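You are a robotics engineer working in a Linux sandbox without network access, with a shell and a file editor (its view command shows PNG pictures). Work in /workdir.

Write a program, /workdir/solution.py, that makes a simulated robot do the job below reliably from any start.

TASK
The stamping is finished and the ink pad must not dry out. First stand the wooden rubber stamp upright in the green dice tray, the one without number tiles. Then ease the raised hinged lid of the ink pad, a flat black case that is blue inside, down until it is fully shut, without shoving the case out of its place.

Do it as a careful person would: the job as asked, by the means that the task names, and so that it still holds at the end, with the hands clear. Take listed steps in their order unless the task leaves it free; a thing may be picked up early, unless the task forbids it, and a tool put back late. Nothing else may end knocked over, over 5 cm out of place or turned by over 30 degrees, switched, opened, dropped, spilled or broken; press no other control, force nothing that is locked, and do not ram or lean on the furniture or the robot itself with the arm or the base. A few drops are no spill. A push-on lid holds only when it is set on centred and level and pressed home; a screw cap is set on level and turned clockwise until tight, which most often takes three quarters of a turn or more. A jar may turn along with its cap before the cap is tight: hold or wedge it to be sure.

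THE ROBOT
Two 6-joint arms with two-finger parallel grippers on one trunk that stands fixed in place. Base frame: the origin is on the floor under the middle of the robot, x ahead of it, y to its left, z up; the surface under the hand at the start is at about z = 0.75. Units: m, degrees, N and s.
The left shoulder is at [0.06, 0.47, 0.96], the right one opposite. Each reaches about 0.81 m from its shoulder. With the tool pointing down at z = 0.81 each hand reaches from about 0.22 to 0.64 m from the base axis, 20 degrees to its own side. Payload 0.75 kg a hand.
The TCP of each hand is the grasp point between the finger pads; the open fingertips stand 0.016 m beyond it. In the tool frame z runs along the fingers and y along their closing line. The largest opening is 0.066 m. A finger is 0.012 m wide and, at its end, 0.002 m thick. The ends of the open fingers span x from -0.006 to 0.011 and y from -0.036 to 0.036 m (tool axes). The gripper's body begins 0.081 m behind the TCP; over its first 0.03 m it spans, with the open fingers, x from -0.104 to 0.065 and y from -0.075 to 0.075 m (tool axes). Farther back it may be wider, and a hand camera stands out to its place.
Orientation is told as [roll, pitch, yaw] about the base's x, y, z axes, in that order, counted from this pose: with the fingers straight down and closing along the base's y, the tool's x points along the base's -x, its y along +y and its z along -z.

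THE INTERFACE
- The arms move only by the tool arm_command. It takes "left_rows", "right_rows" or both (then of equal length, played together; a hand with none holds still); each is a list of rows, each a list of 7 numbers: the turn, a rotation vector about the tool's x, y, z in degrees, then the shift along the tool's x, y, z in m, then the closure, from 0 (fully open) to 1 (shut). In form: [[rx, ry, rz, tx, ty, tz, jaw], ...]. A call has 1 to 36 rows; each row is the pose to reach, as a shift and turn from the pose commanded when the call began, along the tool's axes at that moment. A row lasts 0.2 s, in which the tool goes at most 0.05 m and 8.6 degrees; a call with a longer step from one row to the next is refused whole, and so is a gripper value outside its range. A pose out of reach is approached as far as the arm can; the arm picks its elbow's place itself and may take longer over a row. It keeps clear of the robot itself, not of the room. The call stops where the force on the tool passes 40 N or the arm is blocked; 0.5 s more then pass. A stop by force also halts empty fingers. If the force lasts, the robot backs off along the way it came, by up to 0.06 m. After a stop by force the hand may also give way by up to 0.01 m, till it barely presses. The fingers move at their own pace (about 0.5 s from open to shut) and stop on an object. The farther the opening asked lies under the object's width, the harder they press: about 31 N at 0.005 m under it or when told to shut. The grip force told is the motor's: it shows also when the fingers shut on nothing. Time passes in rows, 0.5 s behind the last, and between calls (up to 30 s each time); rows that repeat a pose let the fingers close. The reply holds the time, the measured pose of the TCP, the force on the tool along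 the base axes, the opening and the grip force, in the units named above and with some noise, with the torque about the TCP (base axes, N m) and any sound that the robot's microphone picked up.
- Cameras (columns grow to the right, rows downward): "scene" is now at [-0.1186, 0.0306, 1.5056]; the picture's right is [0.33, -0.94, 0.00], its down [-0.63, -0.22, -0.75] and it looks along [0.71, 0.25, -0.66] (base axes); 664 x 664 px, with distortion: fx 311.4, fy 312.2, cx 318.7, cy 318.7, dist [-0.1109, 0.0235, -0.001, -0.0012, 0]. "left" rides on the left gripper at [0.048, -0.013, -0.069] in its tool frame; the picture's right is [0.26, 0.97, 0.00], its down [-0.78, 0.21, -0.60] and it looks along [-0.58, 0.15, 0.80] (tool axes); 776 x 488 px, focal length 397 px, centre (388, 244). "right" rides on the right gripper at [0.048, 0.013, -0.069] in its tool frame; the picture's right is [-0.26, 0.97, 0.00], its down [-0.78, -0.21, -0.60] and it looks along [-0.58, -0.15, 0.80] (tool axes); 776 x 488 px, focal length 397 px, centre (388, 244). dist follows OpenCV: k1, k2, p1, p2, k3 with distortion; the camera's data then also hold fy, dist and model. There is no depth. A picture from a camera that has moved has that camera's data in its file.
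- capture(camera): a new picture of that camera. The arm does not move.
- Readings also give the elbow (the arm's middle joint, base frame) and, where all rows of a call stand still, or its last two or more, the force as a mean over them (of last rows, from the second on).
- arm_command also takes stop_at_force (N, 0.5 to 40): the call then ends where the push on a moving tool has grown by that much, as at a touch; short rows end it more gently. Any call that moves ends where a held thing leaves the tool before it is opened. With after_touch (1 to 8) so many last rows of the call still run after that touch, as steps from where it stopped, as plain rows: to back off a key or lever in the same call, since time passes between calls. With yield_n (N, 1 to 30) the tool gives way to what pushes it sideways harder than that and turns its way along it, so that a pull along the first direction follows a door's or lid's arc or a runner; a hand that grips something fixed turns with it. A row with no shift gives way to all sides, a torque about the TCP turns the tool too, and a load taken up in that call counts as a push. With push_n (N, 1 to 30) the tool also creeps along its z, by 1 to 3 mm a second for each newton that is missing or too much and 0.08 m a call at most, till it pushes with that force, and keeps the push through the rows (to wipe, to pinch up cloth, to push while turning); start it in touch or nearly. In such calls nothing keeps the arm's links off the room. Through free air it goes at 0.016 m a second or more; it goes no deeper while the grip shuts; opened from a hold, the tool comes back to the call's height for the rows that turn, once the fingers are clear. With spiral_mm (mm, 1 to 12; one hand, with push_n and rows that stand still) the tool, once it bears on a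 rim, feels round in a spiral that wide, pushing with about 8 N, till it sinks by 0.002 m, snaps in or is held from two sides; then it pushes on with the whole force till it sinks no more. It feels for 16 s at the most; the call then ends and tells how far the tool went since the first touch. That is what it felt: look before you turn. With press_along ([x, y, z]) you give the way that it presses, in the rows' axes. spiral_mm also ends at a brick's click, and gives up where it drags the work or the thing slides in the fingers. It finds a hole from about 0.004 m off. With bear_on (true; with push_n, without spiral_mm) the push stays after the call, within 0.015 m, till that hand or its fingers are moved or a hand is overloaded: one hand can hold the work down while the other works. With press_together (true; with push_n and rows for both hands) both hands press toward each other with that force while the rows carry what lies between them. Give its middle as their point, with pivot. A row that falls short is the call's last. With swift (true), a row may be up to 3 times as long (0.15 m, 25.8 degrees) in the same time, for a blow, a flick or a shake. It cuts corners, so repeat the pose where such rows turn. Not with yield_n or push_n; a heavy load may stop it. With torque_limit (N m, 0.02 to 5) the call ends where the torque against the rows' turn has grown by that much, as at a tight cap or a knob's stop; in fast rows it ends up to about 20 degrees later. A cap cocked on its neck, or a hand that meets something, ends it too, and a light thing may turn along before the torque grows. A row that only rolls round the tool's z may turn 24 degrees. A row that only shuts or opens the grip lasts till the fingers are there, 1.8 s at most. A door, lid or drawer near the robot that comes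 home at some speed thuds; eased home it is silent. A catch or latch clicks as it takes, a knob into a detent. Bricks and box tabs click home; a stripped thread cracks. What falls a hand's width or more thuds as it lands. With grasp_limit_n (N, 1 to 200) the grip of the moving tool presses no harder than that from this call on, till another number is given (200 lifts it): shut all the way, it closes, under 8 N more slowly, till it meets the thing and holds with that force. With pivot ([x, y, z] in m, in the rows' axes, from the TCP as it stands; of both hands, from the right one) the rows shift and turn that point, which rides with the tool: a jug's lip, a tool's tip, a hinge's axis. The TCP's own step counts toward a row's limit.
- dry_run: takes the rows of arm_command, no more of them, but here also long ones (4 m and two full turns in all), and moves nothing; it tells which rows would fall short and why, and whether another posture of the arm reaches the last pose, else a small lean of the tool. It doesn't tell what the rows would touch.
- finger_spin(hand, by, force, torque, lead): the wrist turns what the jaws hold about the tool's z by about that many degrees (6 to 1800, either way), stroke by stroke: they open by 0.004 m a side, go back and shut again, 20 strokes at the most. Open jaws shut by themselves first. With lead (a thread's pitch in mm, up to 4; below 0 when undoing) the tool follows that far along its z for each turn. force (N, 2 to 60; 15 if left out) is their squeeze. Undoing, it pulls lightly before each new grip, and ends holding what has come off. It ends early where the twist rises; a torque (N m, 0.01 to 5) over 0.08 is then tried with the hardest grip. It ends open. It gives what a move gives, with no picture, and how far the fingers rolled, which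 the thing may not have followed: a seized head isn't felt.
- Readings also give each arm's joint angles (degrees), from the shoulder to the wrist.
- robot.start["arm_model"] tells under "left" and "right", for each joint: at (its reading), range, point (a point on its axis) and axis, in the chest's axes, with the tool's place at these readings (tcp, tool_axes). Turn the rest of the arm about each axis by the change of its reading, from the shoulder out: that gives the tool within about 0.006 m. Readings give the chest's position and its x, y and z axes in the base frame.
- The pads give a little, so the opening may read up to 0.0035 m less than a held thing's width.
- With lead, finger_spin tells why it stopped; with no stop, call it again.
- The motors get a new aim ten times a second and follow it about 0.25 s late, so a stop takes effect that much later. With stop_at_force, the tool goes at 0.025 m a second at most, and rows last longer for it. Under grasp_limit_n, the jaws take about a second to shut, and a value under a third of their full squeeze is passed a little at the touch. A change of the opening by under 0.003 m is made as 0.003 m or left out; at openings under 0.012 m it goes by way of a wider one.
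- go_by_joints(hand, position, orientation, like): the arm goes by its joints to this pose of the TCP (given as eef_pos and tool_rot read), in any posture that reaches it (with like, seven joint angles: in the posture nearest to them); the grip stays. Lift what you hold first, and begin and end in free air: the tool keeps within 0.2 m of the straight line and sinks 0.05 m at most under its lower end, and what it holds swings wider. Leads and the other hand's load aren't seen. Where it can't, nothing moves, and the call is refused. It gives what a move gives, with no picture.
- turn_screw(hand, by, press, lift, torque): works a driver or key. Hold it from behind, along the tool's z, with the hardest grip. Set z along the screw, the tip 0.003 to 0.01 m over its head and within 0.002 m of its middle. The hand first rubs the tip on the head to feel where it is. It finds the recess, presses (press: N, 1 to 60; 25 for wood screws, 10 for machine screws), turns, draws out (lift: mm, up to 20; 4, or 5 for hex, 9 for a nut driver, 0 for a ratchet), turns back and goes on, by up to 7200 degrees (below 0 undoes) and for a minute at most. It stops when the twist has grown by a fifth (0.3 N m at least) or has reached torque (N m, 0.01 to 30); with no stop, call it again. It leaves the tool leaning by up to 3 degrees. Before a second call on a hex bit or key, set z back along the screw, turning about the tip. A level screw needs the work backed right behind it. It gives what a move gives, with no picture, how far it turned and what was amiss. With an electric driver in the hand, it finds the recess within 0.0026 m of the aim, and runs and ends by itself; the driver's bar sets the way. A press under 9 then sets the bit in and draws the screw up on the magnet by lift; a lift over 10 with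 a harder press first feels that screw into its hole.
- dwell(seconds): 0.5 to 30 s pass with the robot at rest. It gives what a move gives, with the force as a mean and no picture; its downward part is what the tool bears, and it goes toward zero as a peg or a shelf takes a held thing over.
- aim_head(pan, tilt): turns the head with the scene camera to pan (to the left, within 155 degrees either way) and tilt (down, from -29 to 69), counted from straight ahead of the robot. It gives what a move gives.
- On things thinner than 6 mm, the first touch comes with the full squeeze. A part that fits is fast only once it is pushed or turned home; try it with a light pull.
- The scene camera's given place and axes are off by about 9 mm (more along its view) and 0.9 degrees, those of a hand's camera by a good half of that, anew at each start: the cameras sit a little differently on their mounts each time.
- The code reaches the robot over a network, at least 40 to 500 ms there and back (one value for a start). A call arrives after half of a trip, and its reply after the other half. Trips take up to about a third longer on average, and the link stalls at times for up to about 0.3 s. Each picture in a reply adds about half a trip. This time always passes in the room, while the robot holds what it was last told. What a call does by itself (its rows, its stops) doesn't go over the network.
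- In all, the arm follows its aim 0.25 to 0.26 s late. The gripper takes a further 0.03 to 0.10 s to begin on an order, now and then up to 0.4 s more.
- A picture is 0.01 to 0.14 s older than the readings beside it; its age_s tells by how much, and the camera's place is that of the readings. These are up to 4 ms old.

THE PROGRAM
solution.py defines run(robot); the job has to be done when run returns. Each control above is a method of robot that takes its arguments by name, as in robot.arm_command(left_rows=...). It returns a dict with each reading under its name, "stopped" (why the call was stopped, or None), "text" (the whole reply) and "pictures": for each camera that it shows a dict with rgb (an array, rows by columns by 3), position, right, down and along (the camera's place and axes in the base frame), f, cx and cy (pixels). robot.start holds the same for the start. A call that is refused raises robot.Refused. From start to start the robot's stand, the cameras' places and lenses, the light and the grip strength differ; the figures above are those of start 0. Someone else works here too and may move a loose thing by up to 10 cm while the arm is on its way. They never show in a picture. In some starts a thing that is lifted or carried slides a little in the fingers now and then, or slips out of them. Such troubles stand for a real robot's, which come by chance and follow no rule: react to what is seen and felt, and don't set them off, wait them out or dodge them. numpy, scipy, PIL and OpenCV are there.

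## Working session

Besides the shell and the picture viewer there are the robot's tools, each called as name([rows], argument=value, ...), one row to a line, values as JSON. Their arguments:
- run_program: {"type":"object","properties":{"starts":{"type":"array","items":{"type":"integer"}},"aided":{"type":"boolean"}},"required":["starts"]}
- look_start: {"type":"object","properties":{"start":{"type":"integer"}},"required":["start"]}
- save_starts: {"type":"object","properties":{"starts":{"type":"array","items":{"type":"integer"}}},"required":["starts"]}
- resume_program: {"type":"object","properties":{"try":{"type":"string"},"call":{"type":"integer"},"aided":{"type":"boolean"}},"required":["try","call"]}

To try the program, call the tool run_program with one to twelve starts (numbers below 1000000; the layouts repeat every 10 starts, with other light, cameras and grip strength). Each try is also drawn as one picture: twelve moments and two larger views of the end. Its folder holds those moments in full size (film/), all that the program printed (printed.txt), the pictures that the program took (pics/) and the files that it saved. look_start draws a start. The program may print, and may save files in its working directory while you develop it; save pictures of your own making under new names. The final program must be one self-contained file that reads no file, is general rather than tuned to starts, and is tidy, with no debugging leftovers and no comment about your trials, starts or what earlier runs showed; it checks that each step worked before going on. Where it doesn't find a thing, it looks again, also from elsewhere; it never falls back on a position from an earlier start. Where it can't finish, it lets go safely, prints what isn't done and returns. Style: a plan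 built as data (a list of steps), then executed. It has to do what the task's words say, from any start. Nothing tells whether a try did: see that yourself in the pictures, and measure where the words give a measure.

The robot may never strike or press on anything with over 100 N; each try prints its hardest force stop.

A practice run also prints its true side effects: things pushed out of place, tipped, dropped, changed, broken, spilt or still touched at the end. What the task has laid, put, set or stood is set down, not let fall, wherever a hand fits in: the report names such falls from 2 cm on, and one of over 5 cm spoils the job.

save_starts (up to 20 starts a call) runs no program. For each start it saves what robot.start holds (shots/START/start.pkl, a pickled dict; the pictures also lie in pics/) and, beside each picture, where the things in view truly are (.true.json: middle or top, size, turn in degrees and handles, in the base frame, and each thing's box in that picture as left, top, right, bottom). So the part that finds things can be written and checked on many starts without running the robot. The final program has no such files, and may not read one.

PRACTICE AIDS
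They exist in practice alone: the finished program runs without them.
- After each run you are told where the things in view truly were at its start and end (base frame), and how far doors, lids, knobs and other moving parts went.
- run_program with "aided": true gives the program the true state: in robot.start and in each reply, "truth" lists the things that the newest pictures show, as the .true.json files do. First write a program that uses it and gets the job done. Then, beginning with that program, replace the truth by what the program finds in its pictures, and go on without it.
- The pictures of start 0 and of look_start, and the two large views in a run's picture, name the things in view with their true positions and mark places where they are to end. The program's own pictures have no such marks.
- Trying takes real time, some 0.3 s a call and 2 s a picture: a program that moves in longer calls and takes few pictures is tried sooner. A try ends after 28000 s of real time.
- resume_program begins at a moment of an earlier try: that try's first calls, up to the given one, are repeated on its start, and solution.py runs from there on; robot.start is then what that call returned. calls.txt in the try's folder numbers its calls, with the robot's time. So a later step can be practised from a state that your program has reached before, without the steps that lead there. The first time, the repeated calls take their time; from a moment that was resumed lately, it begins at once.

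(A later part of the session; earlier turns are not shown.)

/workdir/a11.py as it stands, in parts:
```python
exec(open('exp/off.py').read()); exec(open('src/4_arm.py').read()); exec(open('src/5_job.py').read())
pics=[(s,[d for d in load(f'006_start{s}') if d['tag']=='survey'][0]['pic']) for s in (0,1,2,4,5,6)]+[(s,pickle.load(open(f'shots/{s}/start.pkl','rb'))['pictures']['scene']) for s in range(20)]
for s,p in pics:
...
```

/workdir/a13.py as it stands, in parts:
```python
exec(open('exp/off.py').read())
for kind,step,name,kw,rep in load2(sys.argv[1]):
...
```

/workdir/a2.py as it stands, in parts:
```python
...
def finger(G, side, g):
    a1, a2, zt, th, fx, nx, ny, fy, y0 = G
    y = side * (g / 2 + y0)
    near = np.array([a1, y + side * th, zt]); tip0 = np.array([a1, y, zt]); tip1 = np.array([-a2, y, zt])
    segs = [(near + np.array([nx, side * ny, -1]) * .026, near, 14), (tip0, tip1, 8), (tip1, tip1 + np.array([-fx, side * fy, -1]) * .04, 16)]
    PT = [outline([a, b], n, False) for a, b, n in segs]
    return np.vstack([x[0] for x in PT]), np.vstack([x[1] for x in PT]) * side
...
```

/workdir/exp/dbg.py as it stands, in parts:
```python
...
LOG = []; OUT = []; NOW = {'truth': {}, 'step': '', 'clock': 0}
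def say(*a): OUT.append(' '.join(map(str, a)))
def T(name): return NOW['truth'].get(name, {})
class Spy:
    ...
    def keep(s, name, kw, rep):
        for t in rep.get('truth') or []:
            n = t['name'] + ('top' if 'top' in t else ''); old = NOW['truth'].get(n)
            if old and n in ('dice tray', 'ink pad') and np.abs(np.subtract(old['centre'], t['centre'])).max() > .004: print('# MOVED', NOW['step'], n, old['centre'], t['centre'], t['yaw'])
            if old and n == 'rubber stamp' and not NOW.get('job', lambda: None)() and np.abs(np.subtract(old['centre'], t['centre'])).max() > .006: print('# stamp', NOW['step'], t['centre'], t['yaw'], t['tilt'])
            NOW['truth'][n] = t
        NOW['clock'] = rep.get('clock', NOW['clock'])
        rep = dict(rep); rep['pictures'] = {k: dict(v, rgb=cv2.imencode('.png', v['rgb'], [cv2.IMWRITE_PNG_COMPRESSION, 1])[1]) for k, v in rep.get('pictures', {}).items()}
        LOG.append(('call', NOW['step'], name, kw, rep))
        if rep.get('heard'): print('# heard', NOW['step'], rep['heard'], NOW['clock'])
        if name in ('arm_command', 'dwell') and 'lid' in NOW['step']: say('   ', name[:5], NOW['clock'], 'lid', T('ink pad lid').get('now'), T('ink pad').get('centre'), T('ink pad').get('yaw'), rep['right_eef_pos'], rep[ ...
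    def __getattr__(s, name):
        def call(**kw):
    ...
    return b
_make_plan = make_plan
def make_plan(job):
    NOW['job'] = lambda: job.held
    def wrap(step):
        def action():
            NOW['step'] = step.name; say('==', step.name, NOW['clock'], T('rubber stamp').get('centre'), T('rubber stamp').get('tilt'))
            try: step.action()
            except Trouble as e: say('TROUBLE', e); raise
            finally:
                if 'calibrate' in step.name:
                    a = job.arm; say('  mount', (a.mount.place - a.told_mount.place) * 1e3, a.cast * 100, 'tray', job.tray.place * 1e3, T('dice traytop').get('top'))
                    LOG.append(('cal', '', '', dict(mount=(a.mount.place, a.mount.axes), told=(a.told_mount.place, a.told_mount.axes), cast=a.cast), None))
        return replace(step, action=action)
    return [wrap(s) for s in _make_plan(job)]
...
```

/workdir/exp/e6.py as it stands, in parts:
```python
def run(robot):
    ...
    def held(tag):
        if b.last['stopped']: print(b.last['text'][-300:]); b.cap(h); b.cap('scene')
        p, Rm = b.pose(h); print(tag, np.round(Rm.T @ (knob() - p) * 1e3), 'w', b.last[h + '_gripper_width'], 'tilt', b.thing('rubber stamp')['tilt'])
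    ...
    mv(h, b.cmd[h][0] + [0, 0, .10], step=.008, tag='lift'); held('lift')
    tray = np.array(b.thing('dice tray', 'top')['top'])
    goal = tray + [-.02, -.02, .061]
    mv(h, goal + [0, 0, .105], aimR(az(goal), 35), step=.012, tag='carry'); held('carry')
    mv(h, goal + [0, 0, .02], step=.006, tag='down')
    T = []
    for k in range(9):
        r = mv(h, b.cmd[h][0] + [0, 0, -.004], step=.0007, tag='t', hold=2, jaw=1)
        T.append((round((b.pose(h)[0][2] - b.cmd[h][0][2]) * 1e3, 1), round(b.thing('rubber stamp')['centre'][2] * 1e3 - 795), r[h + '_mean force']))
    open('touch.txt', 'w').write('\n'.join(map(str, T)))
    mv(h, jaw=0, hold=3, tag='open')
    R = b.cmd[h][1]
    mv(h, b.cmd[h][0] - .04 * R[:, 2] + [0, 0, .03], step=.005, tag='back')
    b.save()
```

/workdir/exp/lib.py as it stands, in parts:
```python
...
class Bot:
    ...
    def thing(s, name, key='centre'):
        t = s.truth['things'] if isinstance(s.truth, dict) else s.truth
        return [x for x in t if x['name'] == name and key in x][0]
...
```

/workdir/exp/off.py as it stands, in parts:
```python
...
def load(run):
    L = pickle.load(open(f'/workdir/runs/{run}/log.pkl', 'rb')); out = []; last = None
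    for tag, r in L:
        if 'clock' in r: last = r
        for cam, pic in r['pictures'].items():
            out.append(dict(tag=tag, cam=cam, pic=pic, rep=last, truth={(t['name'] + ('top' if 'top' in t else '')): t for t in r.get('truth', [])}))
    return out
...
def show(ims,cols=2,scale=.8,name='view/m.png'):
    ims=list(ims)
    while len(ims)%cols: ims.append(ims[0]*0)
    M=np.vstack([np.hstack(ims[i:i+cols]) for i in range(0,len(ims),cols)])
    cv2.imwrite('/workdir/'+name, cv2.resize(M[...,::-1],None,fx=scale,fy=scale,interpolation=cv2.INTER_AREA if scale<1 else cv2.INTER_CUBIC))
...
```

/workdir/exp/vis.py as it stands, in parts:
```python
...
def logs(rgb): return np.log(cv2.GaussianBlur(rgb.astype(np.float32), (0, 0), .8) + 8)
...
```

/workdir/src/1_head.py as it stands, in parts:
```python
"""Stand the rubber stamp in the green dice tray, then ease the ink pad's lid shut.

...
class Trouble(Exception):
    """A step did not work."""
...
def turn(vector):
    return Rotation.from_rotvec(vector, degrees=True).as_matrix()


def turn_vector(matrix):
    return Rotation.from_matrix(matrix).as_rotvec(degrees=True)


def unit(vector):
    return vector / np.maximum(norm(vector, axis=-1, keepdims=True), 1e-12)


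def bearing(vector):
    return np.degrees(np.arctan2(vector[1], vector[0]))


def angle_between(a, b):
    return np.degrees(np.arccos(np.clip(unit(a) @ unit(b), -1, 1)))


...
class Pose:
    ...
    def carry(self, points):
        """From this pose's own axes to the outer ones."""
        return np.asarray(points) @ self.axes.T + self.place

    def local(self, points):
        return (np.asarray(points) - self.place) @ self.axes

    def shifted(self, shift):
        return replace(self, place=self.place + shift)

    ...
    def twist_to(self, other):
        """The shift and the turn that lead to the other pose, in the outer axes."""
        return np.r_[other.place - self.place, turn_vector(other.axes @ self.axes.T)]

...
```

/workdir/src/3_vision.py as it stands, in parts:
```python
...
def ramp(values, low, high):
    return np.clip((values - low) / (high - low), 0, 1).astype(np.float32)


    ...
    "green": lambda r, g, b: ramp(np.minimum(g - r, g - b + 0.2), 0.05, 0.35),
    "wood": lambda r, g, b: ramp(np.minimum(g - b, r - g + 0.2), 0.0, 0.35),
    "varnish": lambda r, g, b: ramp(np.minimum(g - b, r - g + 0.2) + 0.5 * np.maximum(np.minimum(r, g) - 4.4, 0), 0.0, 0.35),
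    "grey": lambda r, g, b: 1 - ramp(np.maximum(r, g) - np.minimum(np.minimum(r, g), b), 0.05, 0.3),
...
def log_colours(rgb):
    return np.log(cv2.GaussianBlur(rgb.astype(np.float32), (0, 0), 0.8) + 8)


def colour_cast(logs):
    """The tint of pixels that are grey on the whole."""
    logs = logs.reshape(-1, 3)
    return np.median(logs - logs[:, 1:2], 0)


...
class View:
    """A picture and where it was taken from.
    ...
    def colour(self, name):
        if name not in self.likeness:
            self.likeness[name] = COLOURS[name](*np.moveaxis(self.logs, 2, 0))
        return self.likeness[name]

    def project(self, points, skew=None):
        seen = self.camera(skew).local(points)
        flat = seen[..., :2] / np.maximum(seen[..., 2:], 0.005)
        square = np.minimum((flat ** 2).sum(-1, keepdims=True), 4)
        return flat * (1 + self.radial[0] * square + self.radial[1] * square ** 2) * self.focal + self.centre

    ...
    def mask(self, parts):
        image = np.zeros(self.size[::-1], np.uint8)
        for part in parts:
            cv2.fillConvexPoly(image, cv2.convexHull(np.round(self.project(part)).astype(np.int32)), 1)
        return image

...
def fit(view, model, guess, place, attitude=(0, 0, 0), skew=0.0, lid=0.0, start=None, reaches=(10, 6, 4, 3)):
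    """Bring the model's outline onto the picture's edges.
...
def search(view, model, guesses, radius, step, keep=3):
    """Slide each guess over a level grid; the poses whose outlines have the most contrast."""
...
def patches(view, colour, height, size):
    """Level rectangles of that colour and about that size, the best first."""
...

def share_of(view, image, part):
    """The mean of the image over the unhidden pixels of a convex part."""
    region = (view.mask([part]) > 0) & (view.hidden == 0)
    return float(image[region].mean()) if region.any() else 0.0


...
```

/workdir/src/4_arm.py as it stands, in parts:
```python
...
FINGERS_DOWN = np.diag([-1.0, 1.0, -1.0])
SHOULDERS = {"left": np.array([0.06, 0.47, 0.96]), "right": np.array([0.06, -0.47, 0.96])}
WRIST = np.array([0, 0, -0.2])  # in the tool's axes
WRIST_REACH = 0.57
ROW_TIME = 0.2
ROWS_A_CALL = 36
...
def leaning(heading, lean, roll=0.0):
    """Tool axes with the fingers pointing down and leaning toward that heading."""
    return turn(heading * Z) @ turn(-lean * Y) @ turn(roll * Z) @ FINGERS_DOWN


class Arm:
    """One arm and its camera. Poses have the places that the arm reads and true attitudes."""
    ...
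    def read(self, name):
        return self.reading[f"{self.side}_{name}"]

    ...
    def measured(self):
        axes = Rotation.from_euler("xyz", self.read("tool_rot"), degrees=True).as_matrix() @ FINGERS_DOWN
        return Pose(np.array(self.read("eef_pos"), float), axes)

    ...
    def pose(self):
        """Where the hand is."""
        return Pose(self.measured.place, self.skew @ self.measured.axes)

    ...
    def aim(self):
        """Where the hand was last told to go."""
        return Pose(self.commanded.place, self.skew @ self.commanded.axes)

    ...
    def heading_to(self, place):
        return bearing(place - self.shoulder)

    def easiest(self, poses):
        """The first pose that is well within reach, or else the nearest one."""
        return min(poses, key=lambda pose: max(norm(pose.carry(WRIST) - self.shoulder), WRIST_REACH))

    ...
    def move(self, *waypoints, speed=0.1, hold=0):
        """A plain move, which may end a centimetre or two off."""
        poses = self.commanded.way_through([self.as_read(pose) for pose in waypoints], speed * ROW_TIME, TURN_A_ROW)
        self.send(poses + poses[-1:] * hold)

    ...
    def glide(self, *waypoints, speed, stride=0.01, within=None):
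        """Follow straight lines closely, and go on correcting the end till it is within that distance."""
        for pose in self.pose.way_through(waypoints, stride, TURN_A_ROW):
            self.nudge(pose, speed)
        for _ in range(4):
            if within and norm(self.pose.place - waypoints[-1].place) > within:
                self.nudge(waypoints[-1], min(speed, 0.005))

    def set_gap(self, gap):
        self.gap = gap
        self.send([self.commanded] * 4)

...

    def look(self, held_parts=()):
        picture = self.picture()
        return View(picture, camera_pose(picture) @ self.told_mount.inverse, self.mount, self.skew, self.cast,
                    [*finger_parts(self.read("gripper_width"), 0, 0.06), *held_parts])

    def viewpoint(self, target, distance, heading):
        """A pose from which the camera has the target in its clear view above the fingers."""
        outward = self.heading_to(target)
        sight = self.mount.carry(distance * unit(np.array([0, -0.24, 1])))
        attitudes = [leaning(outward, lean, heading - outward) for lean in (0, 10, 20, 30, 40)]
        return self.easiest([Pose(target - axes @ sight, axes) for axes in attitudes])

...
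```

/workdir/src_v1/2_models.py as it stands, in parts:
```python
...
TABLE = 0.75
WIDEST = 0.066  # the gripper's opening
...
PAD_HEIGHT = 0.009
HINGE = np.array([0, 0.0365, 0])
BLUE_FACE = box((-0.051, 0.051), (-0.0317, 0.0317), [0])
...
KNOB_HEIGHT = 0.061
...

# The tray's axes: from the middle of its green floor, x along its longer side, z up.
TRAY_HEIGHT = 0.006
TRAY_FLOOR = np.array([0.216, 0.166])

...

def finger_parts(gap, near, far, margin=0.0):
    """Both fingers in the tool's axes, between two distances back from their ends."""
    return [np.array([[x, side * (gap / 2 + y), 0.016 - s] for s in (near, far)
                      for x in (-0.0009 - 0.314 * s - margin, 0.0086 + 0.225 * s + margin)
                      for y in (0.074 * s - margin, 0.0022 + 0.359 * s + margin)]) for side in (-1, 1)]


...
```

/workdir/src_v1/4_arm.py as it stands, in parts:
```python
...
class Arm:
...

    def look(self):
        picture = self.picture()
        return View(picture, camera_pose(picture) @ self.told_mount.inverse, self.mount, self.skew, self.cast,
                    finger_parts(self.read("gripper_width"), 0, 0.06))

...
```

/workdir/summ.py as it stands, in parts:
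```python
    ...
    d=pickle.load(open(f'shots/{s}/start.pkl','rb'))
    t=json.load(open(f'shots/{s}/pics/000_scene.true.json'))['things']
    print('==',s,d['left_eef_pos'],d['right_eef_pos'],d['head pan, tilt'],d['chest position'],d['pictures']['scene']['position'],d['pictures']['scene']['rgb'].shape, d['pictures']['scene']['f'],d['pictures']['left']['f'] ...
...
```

View /workdir/view/m.png

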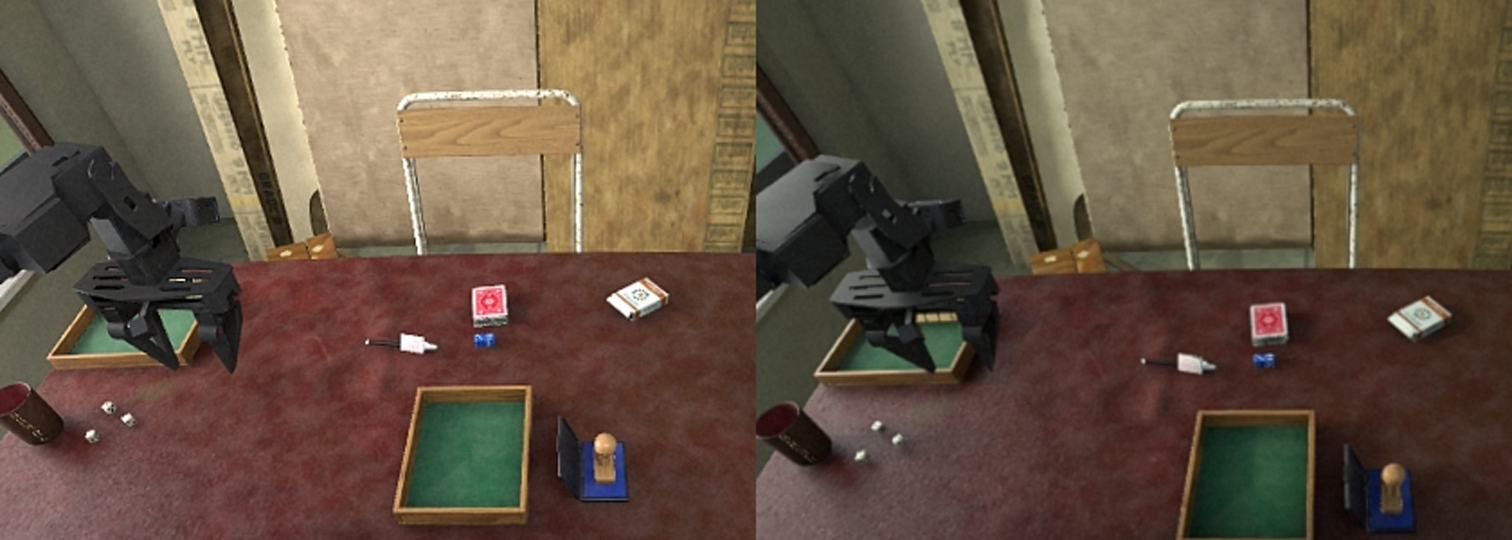

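```bash
cd /workdir && cat > a15.py <<'E'
exec(open('exp/off.py').read())
import json
out=[]
for s in range(20):
    p=pickle.load(open(f'shots/{s}/start.pkl','rb'))['pictures']['scene']
    d=json.load(open(f'shots/{s}/pics/000_scene.true.json')); d=d if isinstance(d,list) else d.get('things',d)
    tr=[t for t in d if t['name']=='dice tray' and 'top' in t][0]['top']
    v=View(p,cast=colour_cast(log_colours(p['rgb'])))
    P=patches(v,'green',.756,TRAY_FLOOR)
    c=v.project(np.add(tr,[.24,.72,0])).astype(int)+80
    print(s,[(np.round(x.place[:2]-tr[:2],2),round(share_of(v,v.colour('green')>.5,x.carry(box((-.09,.09),(-.07,.07),[0]))),2)) for x in P])
    im=cv2.copyMakeBorder(p['rgb'],80,80,80,80,0)[max(c[1]-40,0):,max(c[0]-60,0):][:80,:120]
    im=cv2.resize(im,(360,240),interpolation=cv2.INTER_CUBIC); cv2.putText(im,str(s),(5,20),0,.7,(255,255,0),2); out.append(im)
show(out[:12],4,1)
E
python3 a15.py
```

```text
0 [(array([ 0.01, -0.01]), 1.0)]
1 [(array([0.01, 0.  ]), 1.0)]
2 [(array([0.  , 0.02]), 1.0)]
3 [(array([ 0.02, -0.  ]), 1.0)]
4 [(array([0.01, 0.02]), 1.0), (array([0.33, 0.72]), 0.69)]
5 [(array([0.02, 0.01]), 1.0)]
6 [(array([0.  , 0.02]), 1.0)]
7 [(array([-0., -0.]), 1.0)]
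8 [(array([ 0.01, -0.01]), 1.0)]
9 [(array([ 0., -0.]), 1.0)]
10 [(array([-0.01,  0.01]), 1.0)]
11 [(array([0.02, 0.01]), 1.0), (array([0.34, 0.72]), 0.46)]
12 [(array([ 0.  , -0.01]), 1.0)]
13 [(array([ 0.  , -0.01]), 1.0)]
14 [(array([ 0.02, -0.  ]), 1.0)]
15 [(array([0.02, 0.  ]), 1.0)]
16 [(array([0.02, 0.  ]), 1.0)]
17 [(array([0.01, 0.  ]), 1.0)]
18 [(array([ 0.04, -0.01]), 1.0)]
19 [(array([0.03, 0.01]), 1.0)]
```

View /workdir/view/m.png

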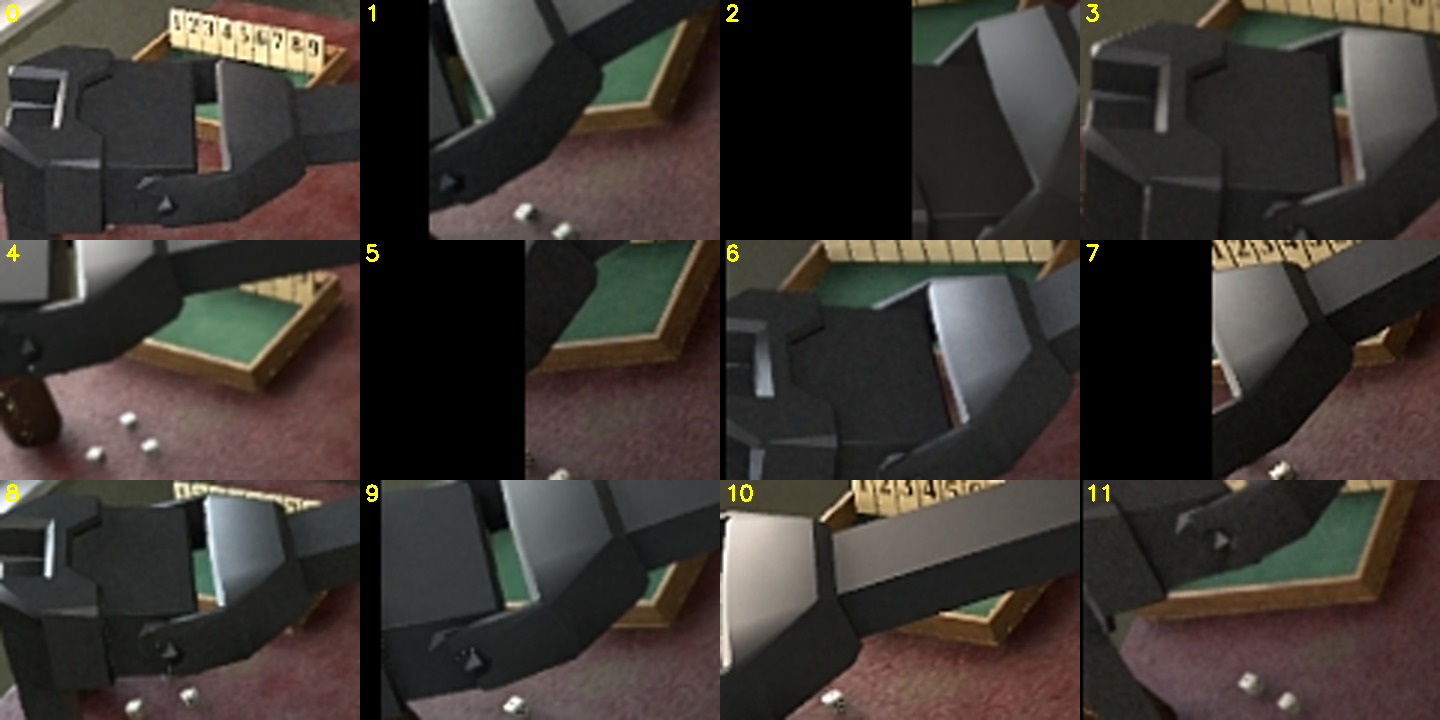

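```bash
cd /workdir && cat > a16.py <<'E'
exec(open('exp/off.py').read())
import json
def tiles(view, tray):
    half = TRAY_FLOOR / 2 + 0.01
    space = tray.carry(box((-half[0], half[0]), (-half[1], half[1]), (0, 0.06)))
    r,g,b=np.moveaxis(view.logs,2,0)
    felt=share_of(view,g,tray.carry(box((-.09,.09),(-.07,.07),[0])))
    felt=np.median(g[(view.mask([space])>0)&(view.colour('green')>.5)])
    return [round(share_of(view,(np.minimum(r,g)>felt+t)&(b>felt+u),space),3) for t,u in ((.3,-9),(.5,-9),(.3,0),(.3,.15))]
for s in range(20):
    p=pickle.load(open(f'shots/{s}/start.pkl','rb'))['pictures']['scene']
    v=View(p,cast=colour_cast(log_colours(p['rgb'])))
    P=patches(v,'green',.756,TRAY_FLOOR)
    bx=Pose(P[0].place+[.31,.73,0],turn(-10*Z))
    print(s,tiles(v,P[0]), tiles(v,bx) if s in (0,3,4,6,8) else '')
E
python3 a16.py
```

```text
0 [0.022, 0.0, 0.022, 0.007] [0.242, 0.188, 0.242, 0.24]
1 [0.064, 0.007, 0.064, 0.039] 
2 [0.024, 0.0, 0.017, 0.0] 
3 [0.03, 0.0, 0.03, 0.002] [0.33, 0.219, 0.33, 0.308]
4 [0.036, 0.0, 0.036, 0.022] [0.0, 0.0, 0.0, 0.0]
5 [0.044, 0.0, 0.042, 0.009] 
6 [0.047, 0.0, 0.047, 0.013] [0.362, 0.315, 0.362, 0.356]
7 [0.074, 0.006, 0.074, 0.053] 
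8 [0.044, 0.0, 0.044, 0.027] [0.087, 0.018, 0.087, 0.087]
9 [0.041, 0.001, 0.039, 0.005] 
10 [0.048, 0.001, 0.048, 0.021] 
11 [0.004, 0.0, 0.004, 0.001] 
12 [0.026, 0.0, 0.026, 0.007] 
13 [0.068, 0.007, 0.068, 0.043] 
14 [0.046, 0.0, 0.044, 0.006] 
15 [0.025, 0.0, 0.019, 0.0] 
16 [0.045, 0.001, 0.044, 0.008] 
17 [0.006, 0.0, 0.005, 0.0] 
18 [0.068, 0.002, 0.067, 0.039] 
19 [0.037, 0.0, 0.037, 0.019] 
```

```bash
cd /workdir && python3 - <<'E'
p='src/3_vision.py'; s=open(p).read()
i=s.index('def share_of')
s=s[:i]+'''def within(view, image, part):
    """The image's values where a convex part shows."""
    return image[view.mask([part]) > 0]


def is_plain_tray(view, tray):
    """The whole floor is bare felt, and no pale number tiles stand along the rim."""
    felt = view.colour("green") > 0.55
    floor = within(view, felt, tray_space(tray, -0.015))
    paleness = view.logs[..., :2].min(2) - np.median(view.logs[..., 1][felt & (view.mask([tray_space(tray)]) > 0)])
    return floor.mean() > 0.8 and within(view, paleness > 0.5, tray_space(tray, 0.01, 0.06)).mean() < 0.1


'''
s=s.replace('''    "wood": lambda r, g, b: ramp(np.minimum(g - b, r - g + 0.2), 0.0, 0.35),
''','')
open(p,'w').write(s)
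p='src/2_models.py'; s=open(p).read()
s=s.replace('''

# The tray's axes''','''
# The tray's axes''')
s=s.replace('''def finger_parts(''','''def tray_space(tray, margin=0.0, height=0.0):
    half = TRAY_FLOOR / 2 + margin
    return tray.carry(box((-half[0], half[0]), (-half[1], half[1]), (0, height)))


def finger_parts(''')
open(p,'w').write(s)
p='src/4_arm.py'; s=open(p).read()
s=s.replace("WRIST_REACH = 0.57\n","WRIST_REACH = 0.575\n")
s=s.replace("def look(self, held_parts=()):","def look(self):").replace('[*finger_parts(self.read("gripper_width"), 0, 0.06), *held_parts])','finger_parts(self.read("gripper_width"), 0, 0.06))')
open(p,'w').write(s)
E
cat > src/5_job.py <<'E'
# ---------------------------------------------------------------- the job

CLEAR_HEIGHT = TABLE + 0.16  # the TCP passes over the stamp, the lid and the tray at this height
KNOB_IN_HAND = np.array([0.003, 0, 0.002])
APPROACH = unit(np.array([-0.4, 0, 0.92]))  # in the tool's axes; keeps the stamp in the camera's view
GRIP_LEAN = 35.0
FINGERTIP = np.array([0.004, 0, 0.016])

SHUT = 10.0  # a lid that seems lower than this cannot stay up by itself
TAB_REACH = 0.0775
TAB_ANGLE = 3.5  # how far the tab's end stands above the lid's plane, seen from the hinge
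# The way of the lower finger while the tab rests on it: angle, depth and speed. The depth only lessens,
# or the tab would wedge and shove the case. The tip leaves between the case's front edge and the tab's end.
LOWERING = [(20, 0.011, 0.003), (12, 0.0095, 0.002), (7, 0.0073, 0.0012), (4, 0.0052, 0.001),
            (1, 0.0027, 0.001), (-2, 0.0, 0.001)]


def best_of(matches, support, count):
    good = [match for match in matches if match.support >= support and match.count >= count]
    return max(good, key=lambda match: match.support * match.count, default=None)


class Job:
    """What is known of the things, and the steps that act on them."""

    def __init__(self, robot):
        self.robot = robot
        self.arms = {side: Arm(robot, side) for side in SHOULDERS}
        self.arm = None
        self.tray = self.pad = self.stamp = None
        self.held = None  # the stamp's pose in the tool's axes
        self.head_error = np.zeros(3)  # what the head camera's places lack
        self.finger_pictures = []

    def holds_stamp(self):
        return self.held is not None

    def lid_is_down(self):
        return self.pad.lid < SHUT

    # -------- looking round

    def spread_arms(self):
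        for arm in self.arms.values():
            arm.move(Pose(np.array([0.30, np.sign(arm.shoulder[1]) * 0.40, TABLE + 0.33]), FINGERS_DOWN))

    def head_view(self):
        picture = self.robot.capture(camera="scene")["pictures"]["scene"]
        return View(picture, cast=colour_cast(log_colours(picture["rgb"])))

    def scan(self, finder, name):
        """Turn the head from place to place till the finder sees its thing."""
        for pan, tilt in ((0, 55), (20, 50), (-20, 50), (0, 40), (45, 45), (-45, 45)):
            self.robot.aim_head(pan=pan, tilt=tilt)
            found = finder(self.head_view())
            if found:
                return found
        raise Trouble(f"the head camera does not show {name}")

    @staticmethod
    def tray_in(view):
        trays = patches(view, "green", TABLE + TRAY_HEIGHT, TRAY_FLOOR)
        return next((tray for tray in trays if is_plain_tray(view, tray)), None)

    @staticmethod
    def pad_in(view):
        guesses = [Pose(patch.place, patch.axes @ turn(flip * Z), 110.0) for flip in (0, 180)
                   for patch in patches(view, "blue", TABLE + PAD_HEIGHT, np.ptp(BLUE_FACE, axis=0)[:2])]
        best = best_of([fit(view, ink_pad, guess, (0.005, 0.005, 0), (0, 0, 4), lid=10, reaches=(4, 3, 3))
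                        for guess in guesses], support=0.4, count=15)
        return best and best.pose

    def spot_pad(self):
        self.pad = self.scan(self.pad_in, "the open ink pad")
        self.arm = self.arms["right" if self.pad.axes[1, 1] > 0 else "left"]  # the side that the lid faces

    def beside_pad(self, distance):
        """A place over the table on the working arm's side of the ink pad."""
        return np.array([self.pad.place[0] - 0.06, self.pad.place[1] + np.sign(self.arm.shoulder[1]) * distance,
                         CLEAR_HEIGHT])

    def travel(self, goal):
        """Go to a pose by a way that passes over everything near the pad and the tray."""
        arm = self.arm
        over = [pose.shifted(max(CLEAR_HEIGHT - pose.place[2], 0) * Z) for pose in (arm.aim, goal)]
        arm.move(over[0], speed=0.05)
        arm.move(over[1], hold=2)
        if goal.place[2] < CLEAR_HEIGHT:
            arm.move(goal, speed=0.04, hold=2)

    def calibrate(self):
        for _ in range(3):
            number = len(self.finger_pictures)
            self.travel(Pose(self.beside_pad(0.14 + 0.02 * (number % 3)), leaning(17 * (number % 5) - 25, 0)))
            self.finger_pictures.append(self.arm.picture())
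        self.arm.calibrate(self.finger_pictures)

    def look_down_on(self, target, heading, distance=0.25):
        self.travel(self.arm.viewpoint(target, distance, heading))
        return self.arm.look()

    def locate_pad(self, view, radius, lids):
        """Fit the whole ink pad; as it lies level, this also tells the hand's true attitude."""
        guesses = [Pose(self.pad.place, turn(yaw * Z) @ self.pad.axes, lid) for yaw in (-6, 0, 6) for lid in lids]
        starts = search(view, ink_pad, guesses, radius, step=0.004, keep=4)
        best = best_of([fit(view, ink_pad, replace(start, axes=self.pad.axes), 0.02, (0, 0, 1.5), skew=4, lid=15,
                            reaches=(14, 10, 6, 4, 3)) for start in starts], support=0.6, count=100)
        if best:
            self.pad, self.arm.skew = best.pose, best.skew
        return best

    def find_pad(self):
        for distance, radius, swing in ((0.20, 0.05, 0), (0.28, 0.14, 0), (0.28, 0.14, 30), (0.28, 0.14, -30)):
            heading = (bearing(self.pad.axes[:, 0]) + 90) % 180 - 90 + swing
            view = self.look_down_on(self.pad.carry([0, 0.02, 0.03]), heading, distance)
            if self.locate_pad(view, radius, (self.pad.lid, 0, 80, 110, 140)):
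                return
        raise Trouble("the hand camera does not show the ink pad")

    def measure_pad(self):
        """The pad is seen by both cameras, which ties the head's places to the hand's."""
        from_head = self.pad.place
        self.find_pad()
        self.head_error = self.pad.place - from_head

    def find_tray(self):
        self.travel(replace(self.arm.aim, place=self.beside_pad(0.08)))
        self.tray = self.scan(self.tray_in, "the plain green tray").shifted(self.head_error)

    def check_tray(self):
        view = self.head_view()
        tray, felt = self.tray.shifted(-self.head_error), view.colour("green") > 0.55
        inside, about = (within(view, felt, tray_space(tray, margin)).sum() for margin in (0.01, 0.12))
        if inside <= 0.95 * about:
            raise Trouble("the tray is no longer where it was seen")

    # -------- the stamp

    def locate_stamp(self, view, guesses, radius, step, attitude):
        starts = search(view, rubber_stamp, guesses, radius, step, keep=4)
        best = best_of([fit(view, rubber_stamp, start, 0.012, attitude) for start in starts], support=0.7, count=35)
        return best and best.pose

    def stamp_near(self, view, spot):
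        standing = [Pose(np.array([*spot[:2], self.pad.place[2] + KNOB_HEIGHT]), turn(yaw * Z))
                    for yaw in range(0, 180, 15)]
        return self.locate_stamp(view, standing, 0.10, 0.004, (2, 2, 8))

    def find_stamp(self):
        likely = self.stamp.place if self.stamp else self.pad.place
        around = [likely + shift for shift in (0.12 * X, -0.12 * X, 0.12 * Y, -0.12 * Y)]
        for spot in (likely, self.pad.place, self.tray.place, *around):
            spot = np.array([*spot[:2], TABLE + 0.03])
            stamp = self.stamp_near(self.look_down_on(spot, self.arm.heading_to(spot)), spot)
            if stamp:
                self.stamp = stamp
                return
        raise Trouble("the hand camera does not show the stamp")

    def grip_stamp(self):
        arm = self.arm
        axes = leaning(arm.heading_to(self.stamp.place), GRIP_LEAN)

        def short_of_knob(distance):
            return Pose(self.stamp.place - axes @ (KNOB_IN_HAND + distance * APPROACH), axes)

        def look_again(radius):
            guesses = [self.stamp.shifted(rise * radius * Z) for rise in (-0.3, 0, 0.3)]
            stamp = self.locate_stamp(arm.look(), guesses, radius, radius / 12, 3)
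            if not stamp:
                raise Trouble("the stamp is no longer where it was seen")
            self.stamp = replace(self.stamp, place=stamp.place)

        self.travel(short_of_knob(0.08))
        look_again(0.03)
        arm.set_gap(0.054)
        arm.glide(short_of_knob(0.03), speed=0.02, stride=0.03)
        look_again(0.012)
        arm.glide(short_of_knob(0), speed=0.012, stride=0.016)
        look_again(0.008)
        arm.glide(short_of_knob(0), speed=0.005, within=0.0015)
        self.held = arm.pose.inverse @ self.stamp
        arm.set_gap(0)
        self.check_grip()

    def check_grip(self):
        if not 0.018 < self.arm.read("gripper_width") < 0.036:
            raise Trouble("the stamp's knob is not between the fingers")

    def over_tray(self, height):
        """The hand's pose that has the stamp upright, that high over the tray and well clear of its rim."""
        arm = self.arm
        axes = leaning(arm.heading_to(self.tray.place), GRIP_LEAN)
        up = axes @ self.held.axes[:, 2]
        axes = turn(unit(np.cross(up, Z)) * angle_between(up, Z)) @ axes
        room = TRAY_FLOOR / 2 - 0.05
        toward_arm = np.clip(self.tray.local(arm.shoulder)[:2], -room, room)
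        knobs = [self.tray.carry([*part * toward_arm, KNOB_HEIGHT]) for part in (-0.3, 0, 0.35, 0.7, 1)]
        return arm.easiest([Pose(knob - axes @ self.held.place, axes) for knob in knobs]).shifted(height * Z)

    def carry_stamp(self):
        arm = self.arm
        over_lid = self.over_tray(TAB_REACH + 0.03)
        arm.move(arm.aim.shifted((over_lid.place[2] - arm.aim.place[2]) * Z), speed=0.04)
        self.check_grip()
        arm.move(over_lid, speed=0.06, hold=4)
        self.check_grip()
        self.check_tray()

    def feel_down(self, depth):
        """Sink in small steps till the hand stalls; then take most of the weight off again."""
        arm = self.arm
        heights, forces = [], []
        for _ in range(int(depth / 0.004) + 3):
            arm.move(arm.aim.shifted(-0.004 * Z), speed=0.005, hold=2)
            heights.append(arm.measured.place[2])
            forces.append(arm.read("mean force")[2])
            stalled = sum(height - heights[-1] < 0.002 for height in heights[:-1])
            if stalled >= 3 or stalled == 2 and forces[-1] - forces[-3] > 1.5:
                arm.move(arm.aim.shifted((heights[-1] - arm.aim.place[2] - 0.004) * Z), speed=0.01)
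                return
        raise Trouble("the stamp does not come to stand on anything")

    def set_stamp_down(self):
        arm = self.arm
        arm.glide(self.over_tray(0.05), speed=0.03, stride=0.03)
        self.check_tray()
        arm.glide(self.over_tray(0.018), speed=0.02, stride=0.016)
        self.feel_down(0.04)
        self.check_grip()
        if arm.pose.place[2] > self.over_tray(0.02).place[2]:
            raise Trouble("the stamp has met something above the tray's floor")
        self.let_go()

    def let_go(self):
        arm = self.arm
        self.stamp, self.held = arm.pose @ self.held, None
        arm.set_gap(0.054)
        arm.glide(arm.pose.shifted(0.025 * Z - 0.04 * arm.pose.axes[:, 2]), speed=0.025, stride=0.03)
        arm.set_gap(WIDEST)

    def check_stamp(self):
        self.find_stamp()
        inside = np.abs(self.tray.local(self.stamp.place)[:2]) < TRAY_FLOOR / 2 - 0.02
        if not inside.all() or angle_between(self.stamp.axes[:, 2], Z) > 10:
            raise Trouble("the stamp does not stand upright in the tray")

    # -------- the lid

    def at_lid(self, angle, depth, aside=0.0):
        """The hand's pose with its fingers sloping down toward the hinge, and closing across it.

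        The tab's end, when at that angle, lies `depth` in from the fingertips and `aside` from
        the middle between them, toward the lower finger.
        """
        slope = np.interp(angle, (58, 115, 155), (62, 90, 115))
        axes = self.pad.axes @ turn((90 - slope) * X) @ FINGERS_DOWN
        between_tips = self.pad.carry(HINGE - turn(-angle * X) @ (TAB_REACH * Y)) + axes @ [0, aside, depth]
        if self.pad.axes[0, 0] < 0:  # keep the camera on the robot's side
            axes = axes @ turn(180 * Z)
        return Pose(between_tips - axes @ FINGERTIP, axes)

    def astride(self, lid, depth):
        return self.at_lid(lid + TAB_ANGLE, depth)

    def track_pad(self, lids):
        """Refit the ink pad from close by, where only a part of it shows."""
        view = self.arm.look()
        matches = [fit(view, ink_pad, replace(self.pad, lid=lid), 0.003, skew=0.8, lid=6, reaches=(24, 14, 10, 6, 4, 3))
                   for lid in lids]
        best = best_of(matches, support=0.65, count=100)
        if best:
            self.pad, self.arm.skew = best.pose, best.skew
        return best

    def straddle_lid(self):
        arm = self.arm
        arm.move(self.astride(self.pad.lid, -0.04), speed=0.04)
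        arm.set_gap(0.036)
        for depth in (-0.03, -0.01):
            arm.glide(self.astride(self.pad.lid, depth), speed=0.015, stride=0.02)
            if not self.track_pad([self.pad.lid]):
                raise Trouble("the ink pad is no longer where it was seen")
        arm.glide(self.astride(self.pad.lid, 0.012), speed=0.008, within=0.002)
        arm.set_gap(0.028)

    def swing_lid(self, start, end, speed):
        lids = np.linspace(start, end, int(abs(end - start) / 6) + 2)[1:]
        self.arm.glide(*[self.astride(lid, np.interp(lid, (50, 90), (0.019, 0.012))) for lid in lids], speed=speed)

    def tip_lid(self):
        """The upper finger pushes the lid till its own weight lays it on the lower one."""
        arm = self.arm
        self.swing_lid(self.pad.lid, 62, 0.007)
        if not self.track_pad([62, 70, 78]) or self.pad.lid > 85:
            raise Trouble("the lid has not come along with the fingers")
        arm.set_gap(0.018)
        self.swing_lid(62, 40, 0.003)

    def lower_lid(self):
        arm = self.arm
        for gap in (0.022, 0.026, 0.030, 0.034):  # so that the upper finger ends above the shut lid
            arm.set_gap(gap)
        self.track_pad([22, 27, 32])
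        for angle, depth, speed in LOWERING:
            arm.glide(self.at_lid(angle, depth, arm.read("gripper_width") / 2), speed=speed, stride=0.007)
        outward = -self.pad.axes[:, 1]
        arm.glide(arm.pose.shifted(0.008 * outward), speed=0.003)
        arm.glide(arm.pose.shifted(0.02 * outward + 0.03 * Z), speed=0.015, stride=0.02)
        arm.set_gap(WIDEST)
        self.pad = replace(self.pad, lid=0.0)

    def check_lid(self):
        self.find_pad()
        if not self.lid_is_down():
            raise Trouble("the lid is not shut")

    # -------- getting clear

    def withdraw(self):
        """Lift the hand clear, with the stamp if that is still in it."""
        arm = self.arm
        if not arm:
            return
        if self.holds_stamp() and arm.read("gripper_width") < 0.01:
            self.stamp, self.held = arm.pose @ self.held, None
        if not self.holds_stamp():
            arm.set_gap(max(arm.read("gripper_width"), 0.036))
        self.travel(arm.aim.shifted(max(CLEAR_HEIGHT + 0.03 - arm.aim.place[2], 0) * Z))
        if not self.holds_stamp():
            arm.set_gap(WIDEST)

    def give_up(self):
        """Stand the stamp down, if it is in the hand, and get clear."""
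        if self.holds_stamp():
            self.travel(replace(self.arm.aim, place=self.beside_pad(0.12) - 0.06 * Z))
            self.feel_down(0.08)
            self.let_go()
        self.withdraw()


E
cat > src/6_plan.py <<'E'
# ---------------------------------------------------------------- the plan

@dataclass(frozen=True)
class Step:
    name: str
    action: object  # raises Trouble where its own check fails
    back_to: str = ""  # the step to go on from after trouble; by default this one
    unless: object = bool  # tells when the step is not needed; by default it always is


def make_plan(job):
    return [
        Step("move the arms out of the view", job.spread_arms),
        Step("find the ink pad", job.spot_pad),
        Step("calibrate the hand camera", job.calibrate),
        Step("measure the ink pad", job.measure_pad),
        Step("find the tray", job.find_tray),
        Step("find the stamp", job.find_stamp, unless=job.holds_stamp),
        Step("grip the stamp", job.grip_stamp, "find the stamp", unless=job.holds_stamp),
        Step("carry the stamp over the tray", job.carry_stamp, "find the tray"),
        Step("stand the stamp in the tray", job.set_stamp_down, "find the tray"),
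        Step("see that the stamp stands in the tray", job.check_stamp, "find the tray"),
        Step("find the lid", job.find_pad),
        Step("put a finger on each side of the lid", job.straddle_lid, "find the lid", unless=job.lid_is_down),
        Step("tip the lid onto the lower finger", job.tip_lid, "find the lid", unless=job.lid_is_down),
        Step("ease the lid down", job.lower_lid, "find the lid", unless=job.lid_is_down),
        Step("see that the lid is shut", job.check_lid, "find the lid"),
        Step("move the hand clear", job.withdraw),
    ]


def attempt(name, action, troubles):
    try:
        action()
    except troubles as trouble:
        print(f"Could not {name}: {trouble}")
        return False
    return True


def execute(plan, recover, troubles, setbacks=8):
    """Run the steps, going back after trouble; returns the names of those that are left undone."""
    names = [step.name for step in plan]
    position = 0
    while position < len(plan) and setbacks >= 0:
        step = plan[position]
        if step.unless() or attempt(step.name, step.action, troubles):
            position += 1
        else:
            position, setbacks = names.index(step.back_to or step.name), setbacks - 1
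            attempt("get clear", recover, troubles)
    return names[position:]


def run(robot):
    job = Job(robot)
    troubles = (Trouble, robot.Refused)
    undone = execute(make_plan(job), job.withdraw, troubles)
    if undone:
        attempt("let go safely", job.give_up, troubles)
        print("Not done: " + "; ".join(undone))
    else:
        print("The stamp stands in the tray and the ink pad is shut.")
E
python3 - <<'E'
p='/workdir/exp/dbg.py'; s=open(p).read()
s=s.replace('''        if name in ('arm_command', 'dwell') and 'lid' in NOW['step']: say('   ', name[:5], NOW['clock'], 'lid', T('ink pad lid').get('now'), T('ink pad').get('centre'), T('ink pad').get('yaw'), rep['right_eef_pos'], rep['right_gripper_width'])
''','''        if name == 'arm_command' and NOW.get('job', lambda: None)(): say('    held', NOW['clock'], T('rubber stamp').get('centre'), T('rubber stamp').get('tilt'), T('rubber stamp').get('yaw'), rep['right_eef_pos'], rep['right_gripper_width'], rep.get('right_mean force'))
''')
s=s.replace('''_make_plan = make_plan
''','''_nudge = Arm.nudge
def nudge(s, goal, speed):
    _nudge(s, goal, speed); e = goal.twist_to(s.pose); j = NOW['J']; extra = ''
    if 'lid' in NOW['step']:
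        side = 1 if j.pad.axes[0, 0] > 0 else -1
        tip = j.pad.local(s.pose.carry(FINGERTIP - side * Y * s.read('gripper_width') / 2)) - HINGE
        extra = 'tip %.1f %.1f lid %s pad %s %s' % (-tip[1] * 1e3, tip[2] * 1e3, T('ink pad lid').get('now'), T('ink pad').get('centre'), T('ink pad').get('yaw'))
    say('    nudge', len(LOG), '%.1f' % NOW['clock'], e[:3] * 1e3, e[3:], 'sh %.2f %.2f' % (s.leads[1][1], s.leads[-1][1]), extra)
Arm.nudge = nudge
_make_plan = make_plan
''')
s=s.replace("    NOW['job'] = lambda: job.held\n","    NOW['job'] = lambda: job.held; NOW['J'] = job\n")
s=s.replace(""", 'tray', job.tray.place * 1e3, T('dice traytop').get('top'))""",")")
s=s.replace("""                if 'calibrate' in step.name:""","""                if step.name == 'find the tray' and job.tray: say('  tray', job.tray.place * 1e3, turn_vector(job.tray.axes), T('dice traytop').get('top'))
                if 'calibrate' in step.name:""")
open(p,'w').write(s)
E
./build.sh dbg
```

```text
1028 solution.py
```

run_program(starts=[0,1], aided=true)

```text
start 0: the program ran to its end; ended at 216 s after 122 calls; force stops 0; side effects: none; picture: runs/010_start0/film.png
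truly, at the start (base frame, m): rubber stamp middle [0.37, -0.04, 0.801], turned 0.0 degrees; dice tray top [0.4, 0.17, 0.756], turned -2.0 degrees; ink pad lid middle [0.37, 0.014, 0.792], turned to 111.3 degrees (shut 0.0, open 150.0); dice tray middle [0.4, 0.17, 0.769], turned 0.0 degrees; ink pad middle [0.37, -0.04, 0.756], turned 0.0 degrees; blue die middle [0.662, 0.158, 0.759], turned -85.0 degrees; blue die middle [0.661, 0.177, 0.759], turned -82.0 degrees; pen cap middle [0.65, 0.274, 0.756], turned 77.0 degrees; folded card leaf middle [0.651, 0.303, 0.764], turned to 0.6 degrees (shut -50.0, open 120.0); dice tower middle [0.38, -0.51, 0.865], turned -90.0 degrees; folded card middle [0.658, 0.301, 0.75], turned -104.0 degrees; black sketch pen middle [0.659, 0.331, 0.755], turned 77.0 degrees
truly, at the end (base frame, m): rubber stamp middle [0.346, 0.148, 0.795], turned 7.0 degrees; dice tray top [0.4, 0.17, 0.756], turned -2.0 degrees; ink pad lid middle [0.37, -0.039, 0.764], turned to -0.0 degrees (shut 0.0, open 150.0); ink pad middle [0.37, -0.038, 0.756], turned 1.0 degrees; dice tray middle [0.4, 0.17, 0.769], turned 0.0 degrees; blue die middle [0.662, 0.158, 0.759], turned -85.0 degrees; blue die middle [0.661, 0.177, 0.759], turned -82.0 degrees; card box right tab middle [0.724, -0.106, 0.76], turned to 80.0 degrees (shut 90.0, open 95.0); card box tongue middle [0.744, -0.086, 0.769], turned to -7.0 degrees (shut 0.0, open 95.0); card box flap middle [0.743, -0.085, 0.758], turned to 37.0 degrees (shut 0.0, open 90.0)
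truly, parts that move: ink pad lid turns from 0 (shut) to 150 (open) degrees: 111.3 at the start, -0 to 111.3 on the way, -0 at the end; folded card leaf turns from -50 (shut) to 120 (open) degrees: 0.6 at the start, 0.6 to 0.6 on the way, 0.6 at the end; card box right tab turns from 90 (shut) to 95 (open) degrees: 80 at the start, 80 to 80 on the way, 80 at the end; card box tongue turns from 0 (shut) to 95 (open) degrees: -7 at the start, -7 to -7 on the way, -7 at the end; card box flap turns from 0 (shut) to 90 (open) degrees: 37 at the start, 37 to 37 on the way, 37 at the end
The stamp stands in the tray and the ink pad is shut.

start 1: the program ran to its end; ended at 250 s after 137 calls; force stops 0; side effects: none; picture: runs/010_start1/film.png
truly, at the start (base frame, m): rubber stamp middle [0.32, -0.09, 0.801], turned 0.0 degrees; dice tray top [0.35, 0.12, 0.756], turned -2.0 degrees; ink pad lid middle [0.32, -0.036, 0.792], turned to 111.3 degrees (shut 0.0, open 150.0); dice tray middle [0.35, 0.12, 0.769], turned 0.0 degrees; dice tower middle [0.33, -0.56, 0.865], turned -90.0 degrees; ink pad middle [0.32, -0.09, 0.756], turned 0.0 degrees; blue die middle [0.611, 0.127, 0.759], turned -82.0 degrees; blue die middle [0.612, 0.108, 0.759], turned -85.0 degrees; pen cap middle [0.6, 0.224, 0.756], turned 77.0 degrees; card box tongue middle [0.694, -0.136, 0.769], turned to -7.0 degrees (shut 0.0, open 95.0); folded card leaf middle [0.601, 0.253, 0.764], turned to 0.6 degrees (shut -50.0, open 120.0); card box middle [0.724, -0.177, 0.76], turned -144.0 degrees; folded card middle [0.608, 0.251, 0.75], turned -104.0 degrees; black sketch pen middle [0.609, 0.281, 0.755], turned 77.0 degrees; dice cage middle [0.71, -0.644, 0.901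], turned to 0.0 degrees (shut 0.0, open 180.0)
truly, at the end (base frame, m): rubber stamp middle [0.377, 0.134, 0.795], turned 8.0 degrees; dice tray top [0.35, 0.12, 0.756], turned -2.0 degrees; ink pad lid middle [0.32, -0.089, 0.764], turned to -0.0 degrees (shut 0.0, open 150.0); ink pad middle [0.32, -0.088, 0.756], turned 1.0 degrees; dice tray middle [0.35, 0.12, 0.769], turned 0.0 degrees; blue die middle [0.612, 0.108, 0.759], turned -85.0 degrees; blue die middle [0.611, 0.127, 0.759], turned -82.0 degrees; card box right tab middle [0.674, -0.156, 0.76], turned to 80.0 degrees (shut 90.0, open 95.0); card box tongue middle [0.694, -0.136, 0.769], turned to -7.0 degrees (shut 0.0, open 95.0); card box flap middle [0.693, -0.135, 0.758], turned to 37.0 degrees (shut 0.0, open 90.0)
truly, parts that move: ink pad lid turns from 0 (shut) to 150 (open) degrees: 111.3 at the start, -0 to 111.4 on the way, -0 at the end; card box tongue turns from 0 (shut) to 95 (open) degrees: -7 at the start, -7 to -7 on the way, -7 at the end; folded card leaf turns from -50 (shut) to 120 (open) degrees: 0.6 at the start, 0.6 to 0.6 on the way, 0.6 at the end; dice cage turns from 0 (shut) to 180 (open) degrees: 0 at the start, 0 to 0 on the way, 0 at the end; card box right tab turns from 90 (shut) to 95 (open) degrees: 80 at the start, 80 to 80 on the way, 80 at the end; card box flap turns from 0 (shut) to 90 (open) degrees: 37 at the start, 37 to 37 on the way, 37 at the end
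Could not tip the lid onto the lower finger: the lid has not come along with the fingers
The stamp stands in the tray and the ink pad is shut.
```

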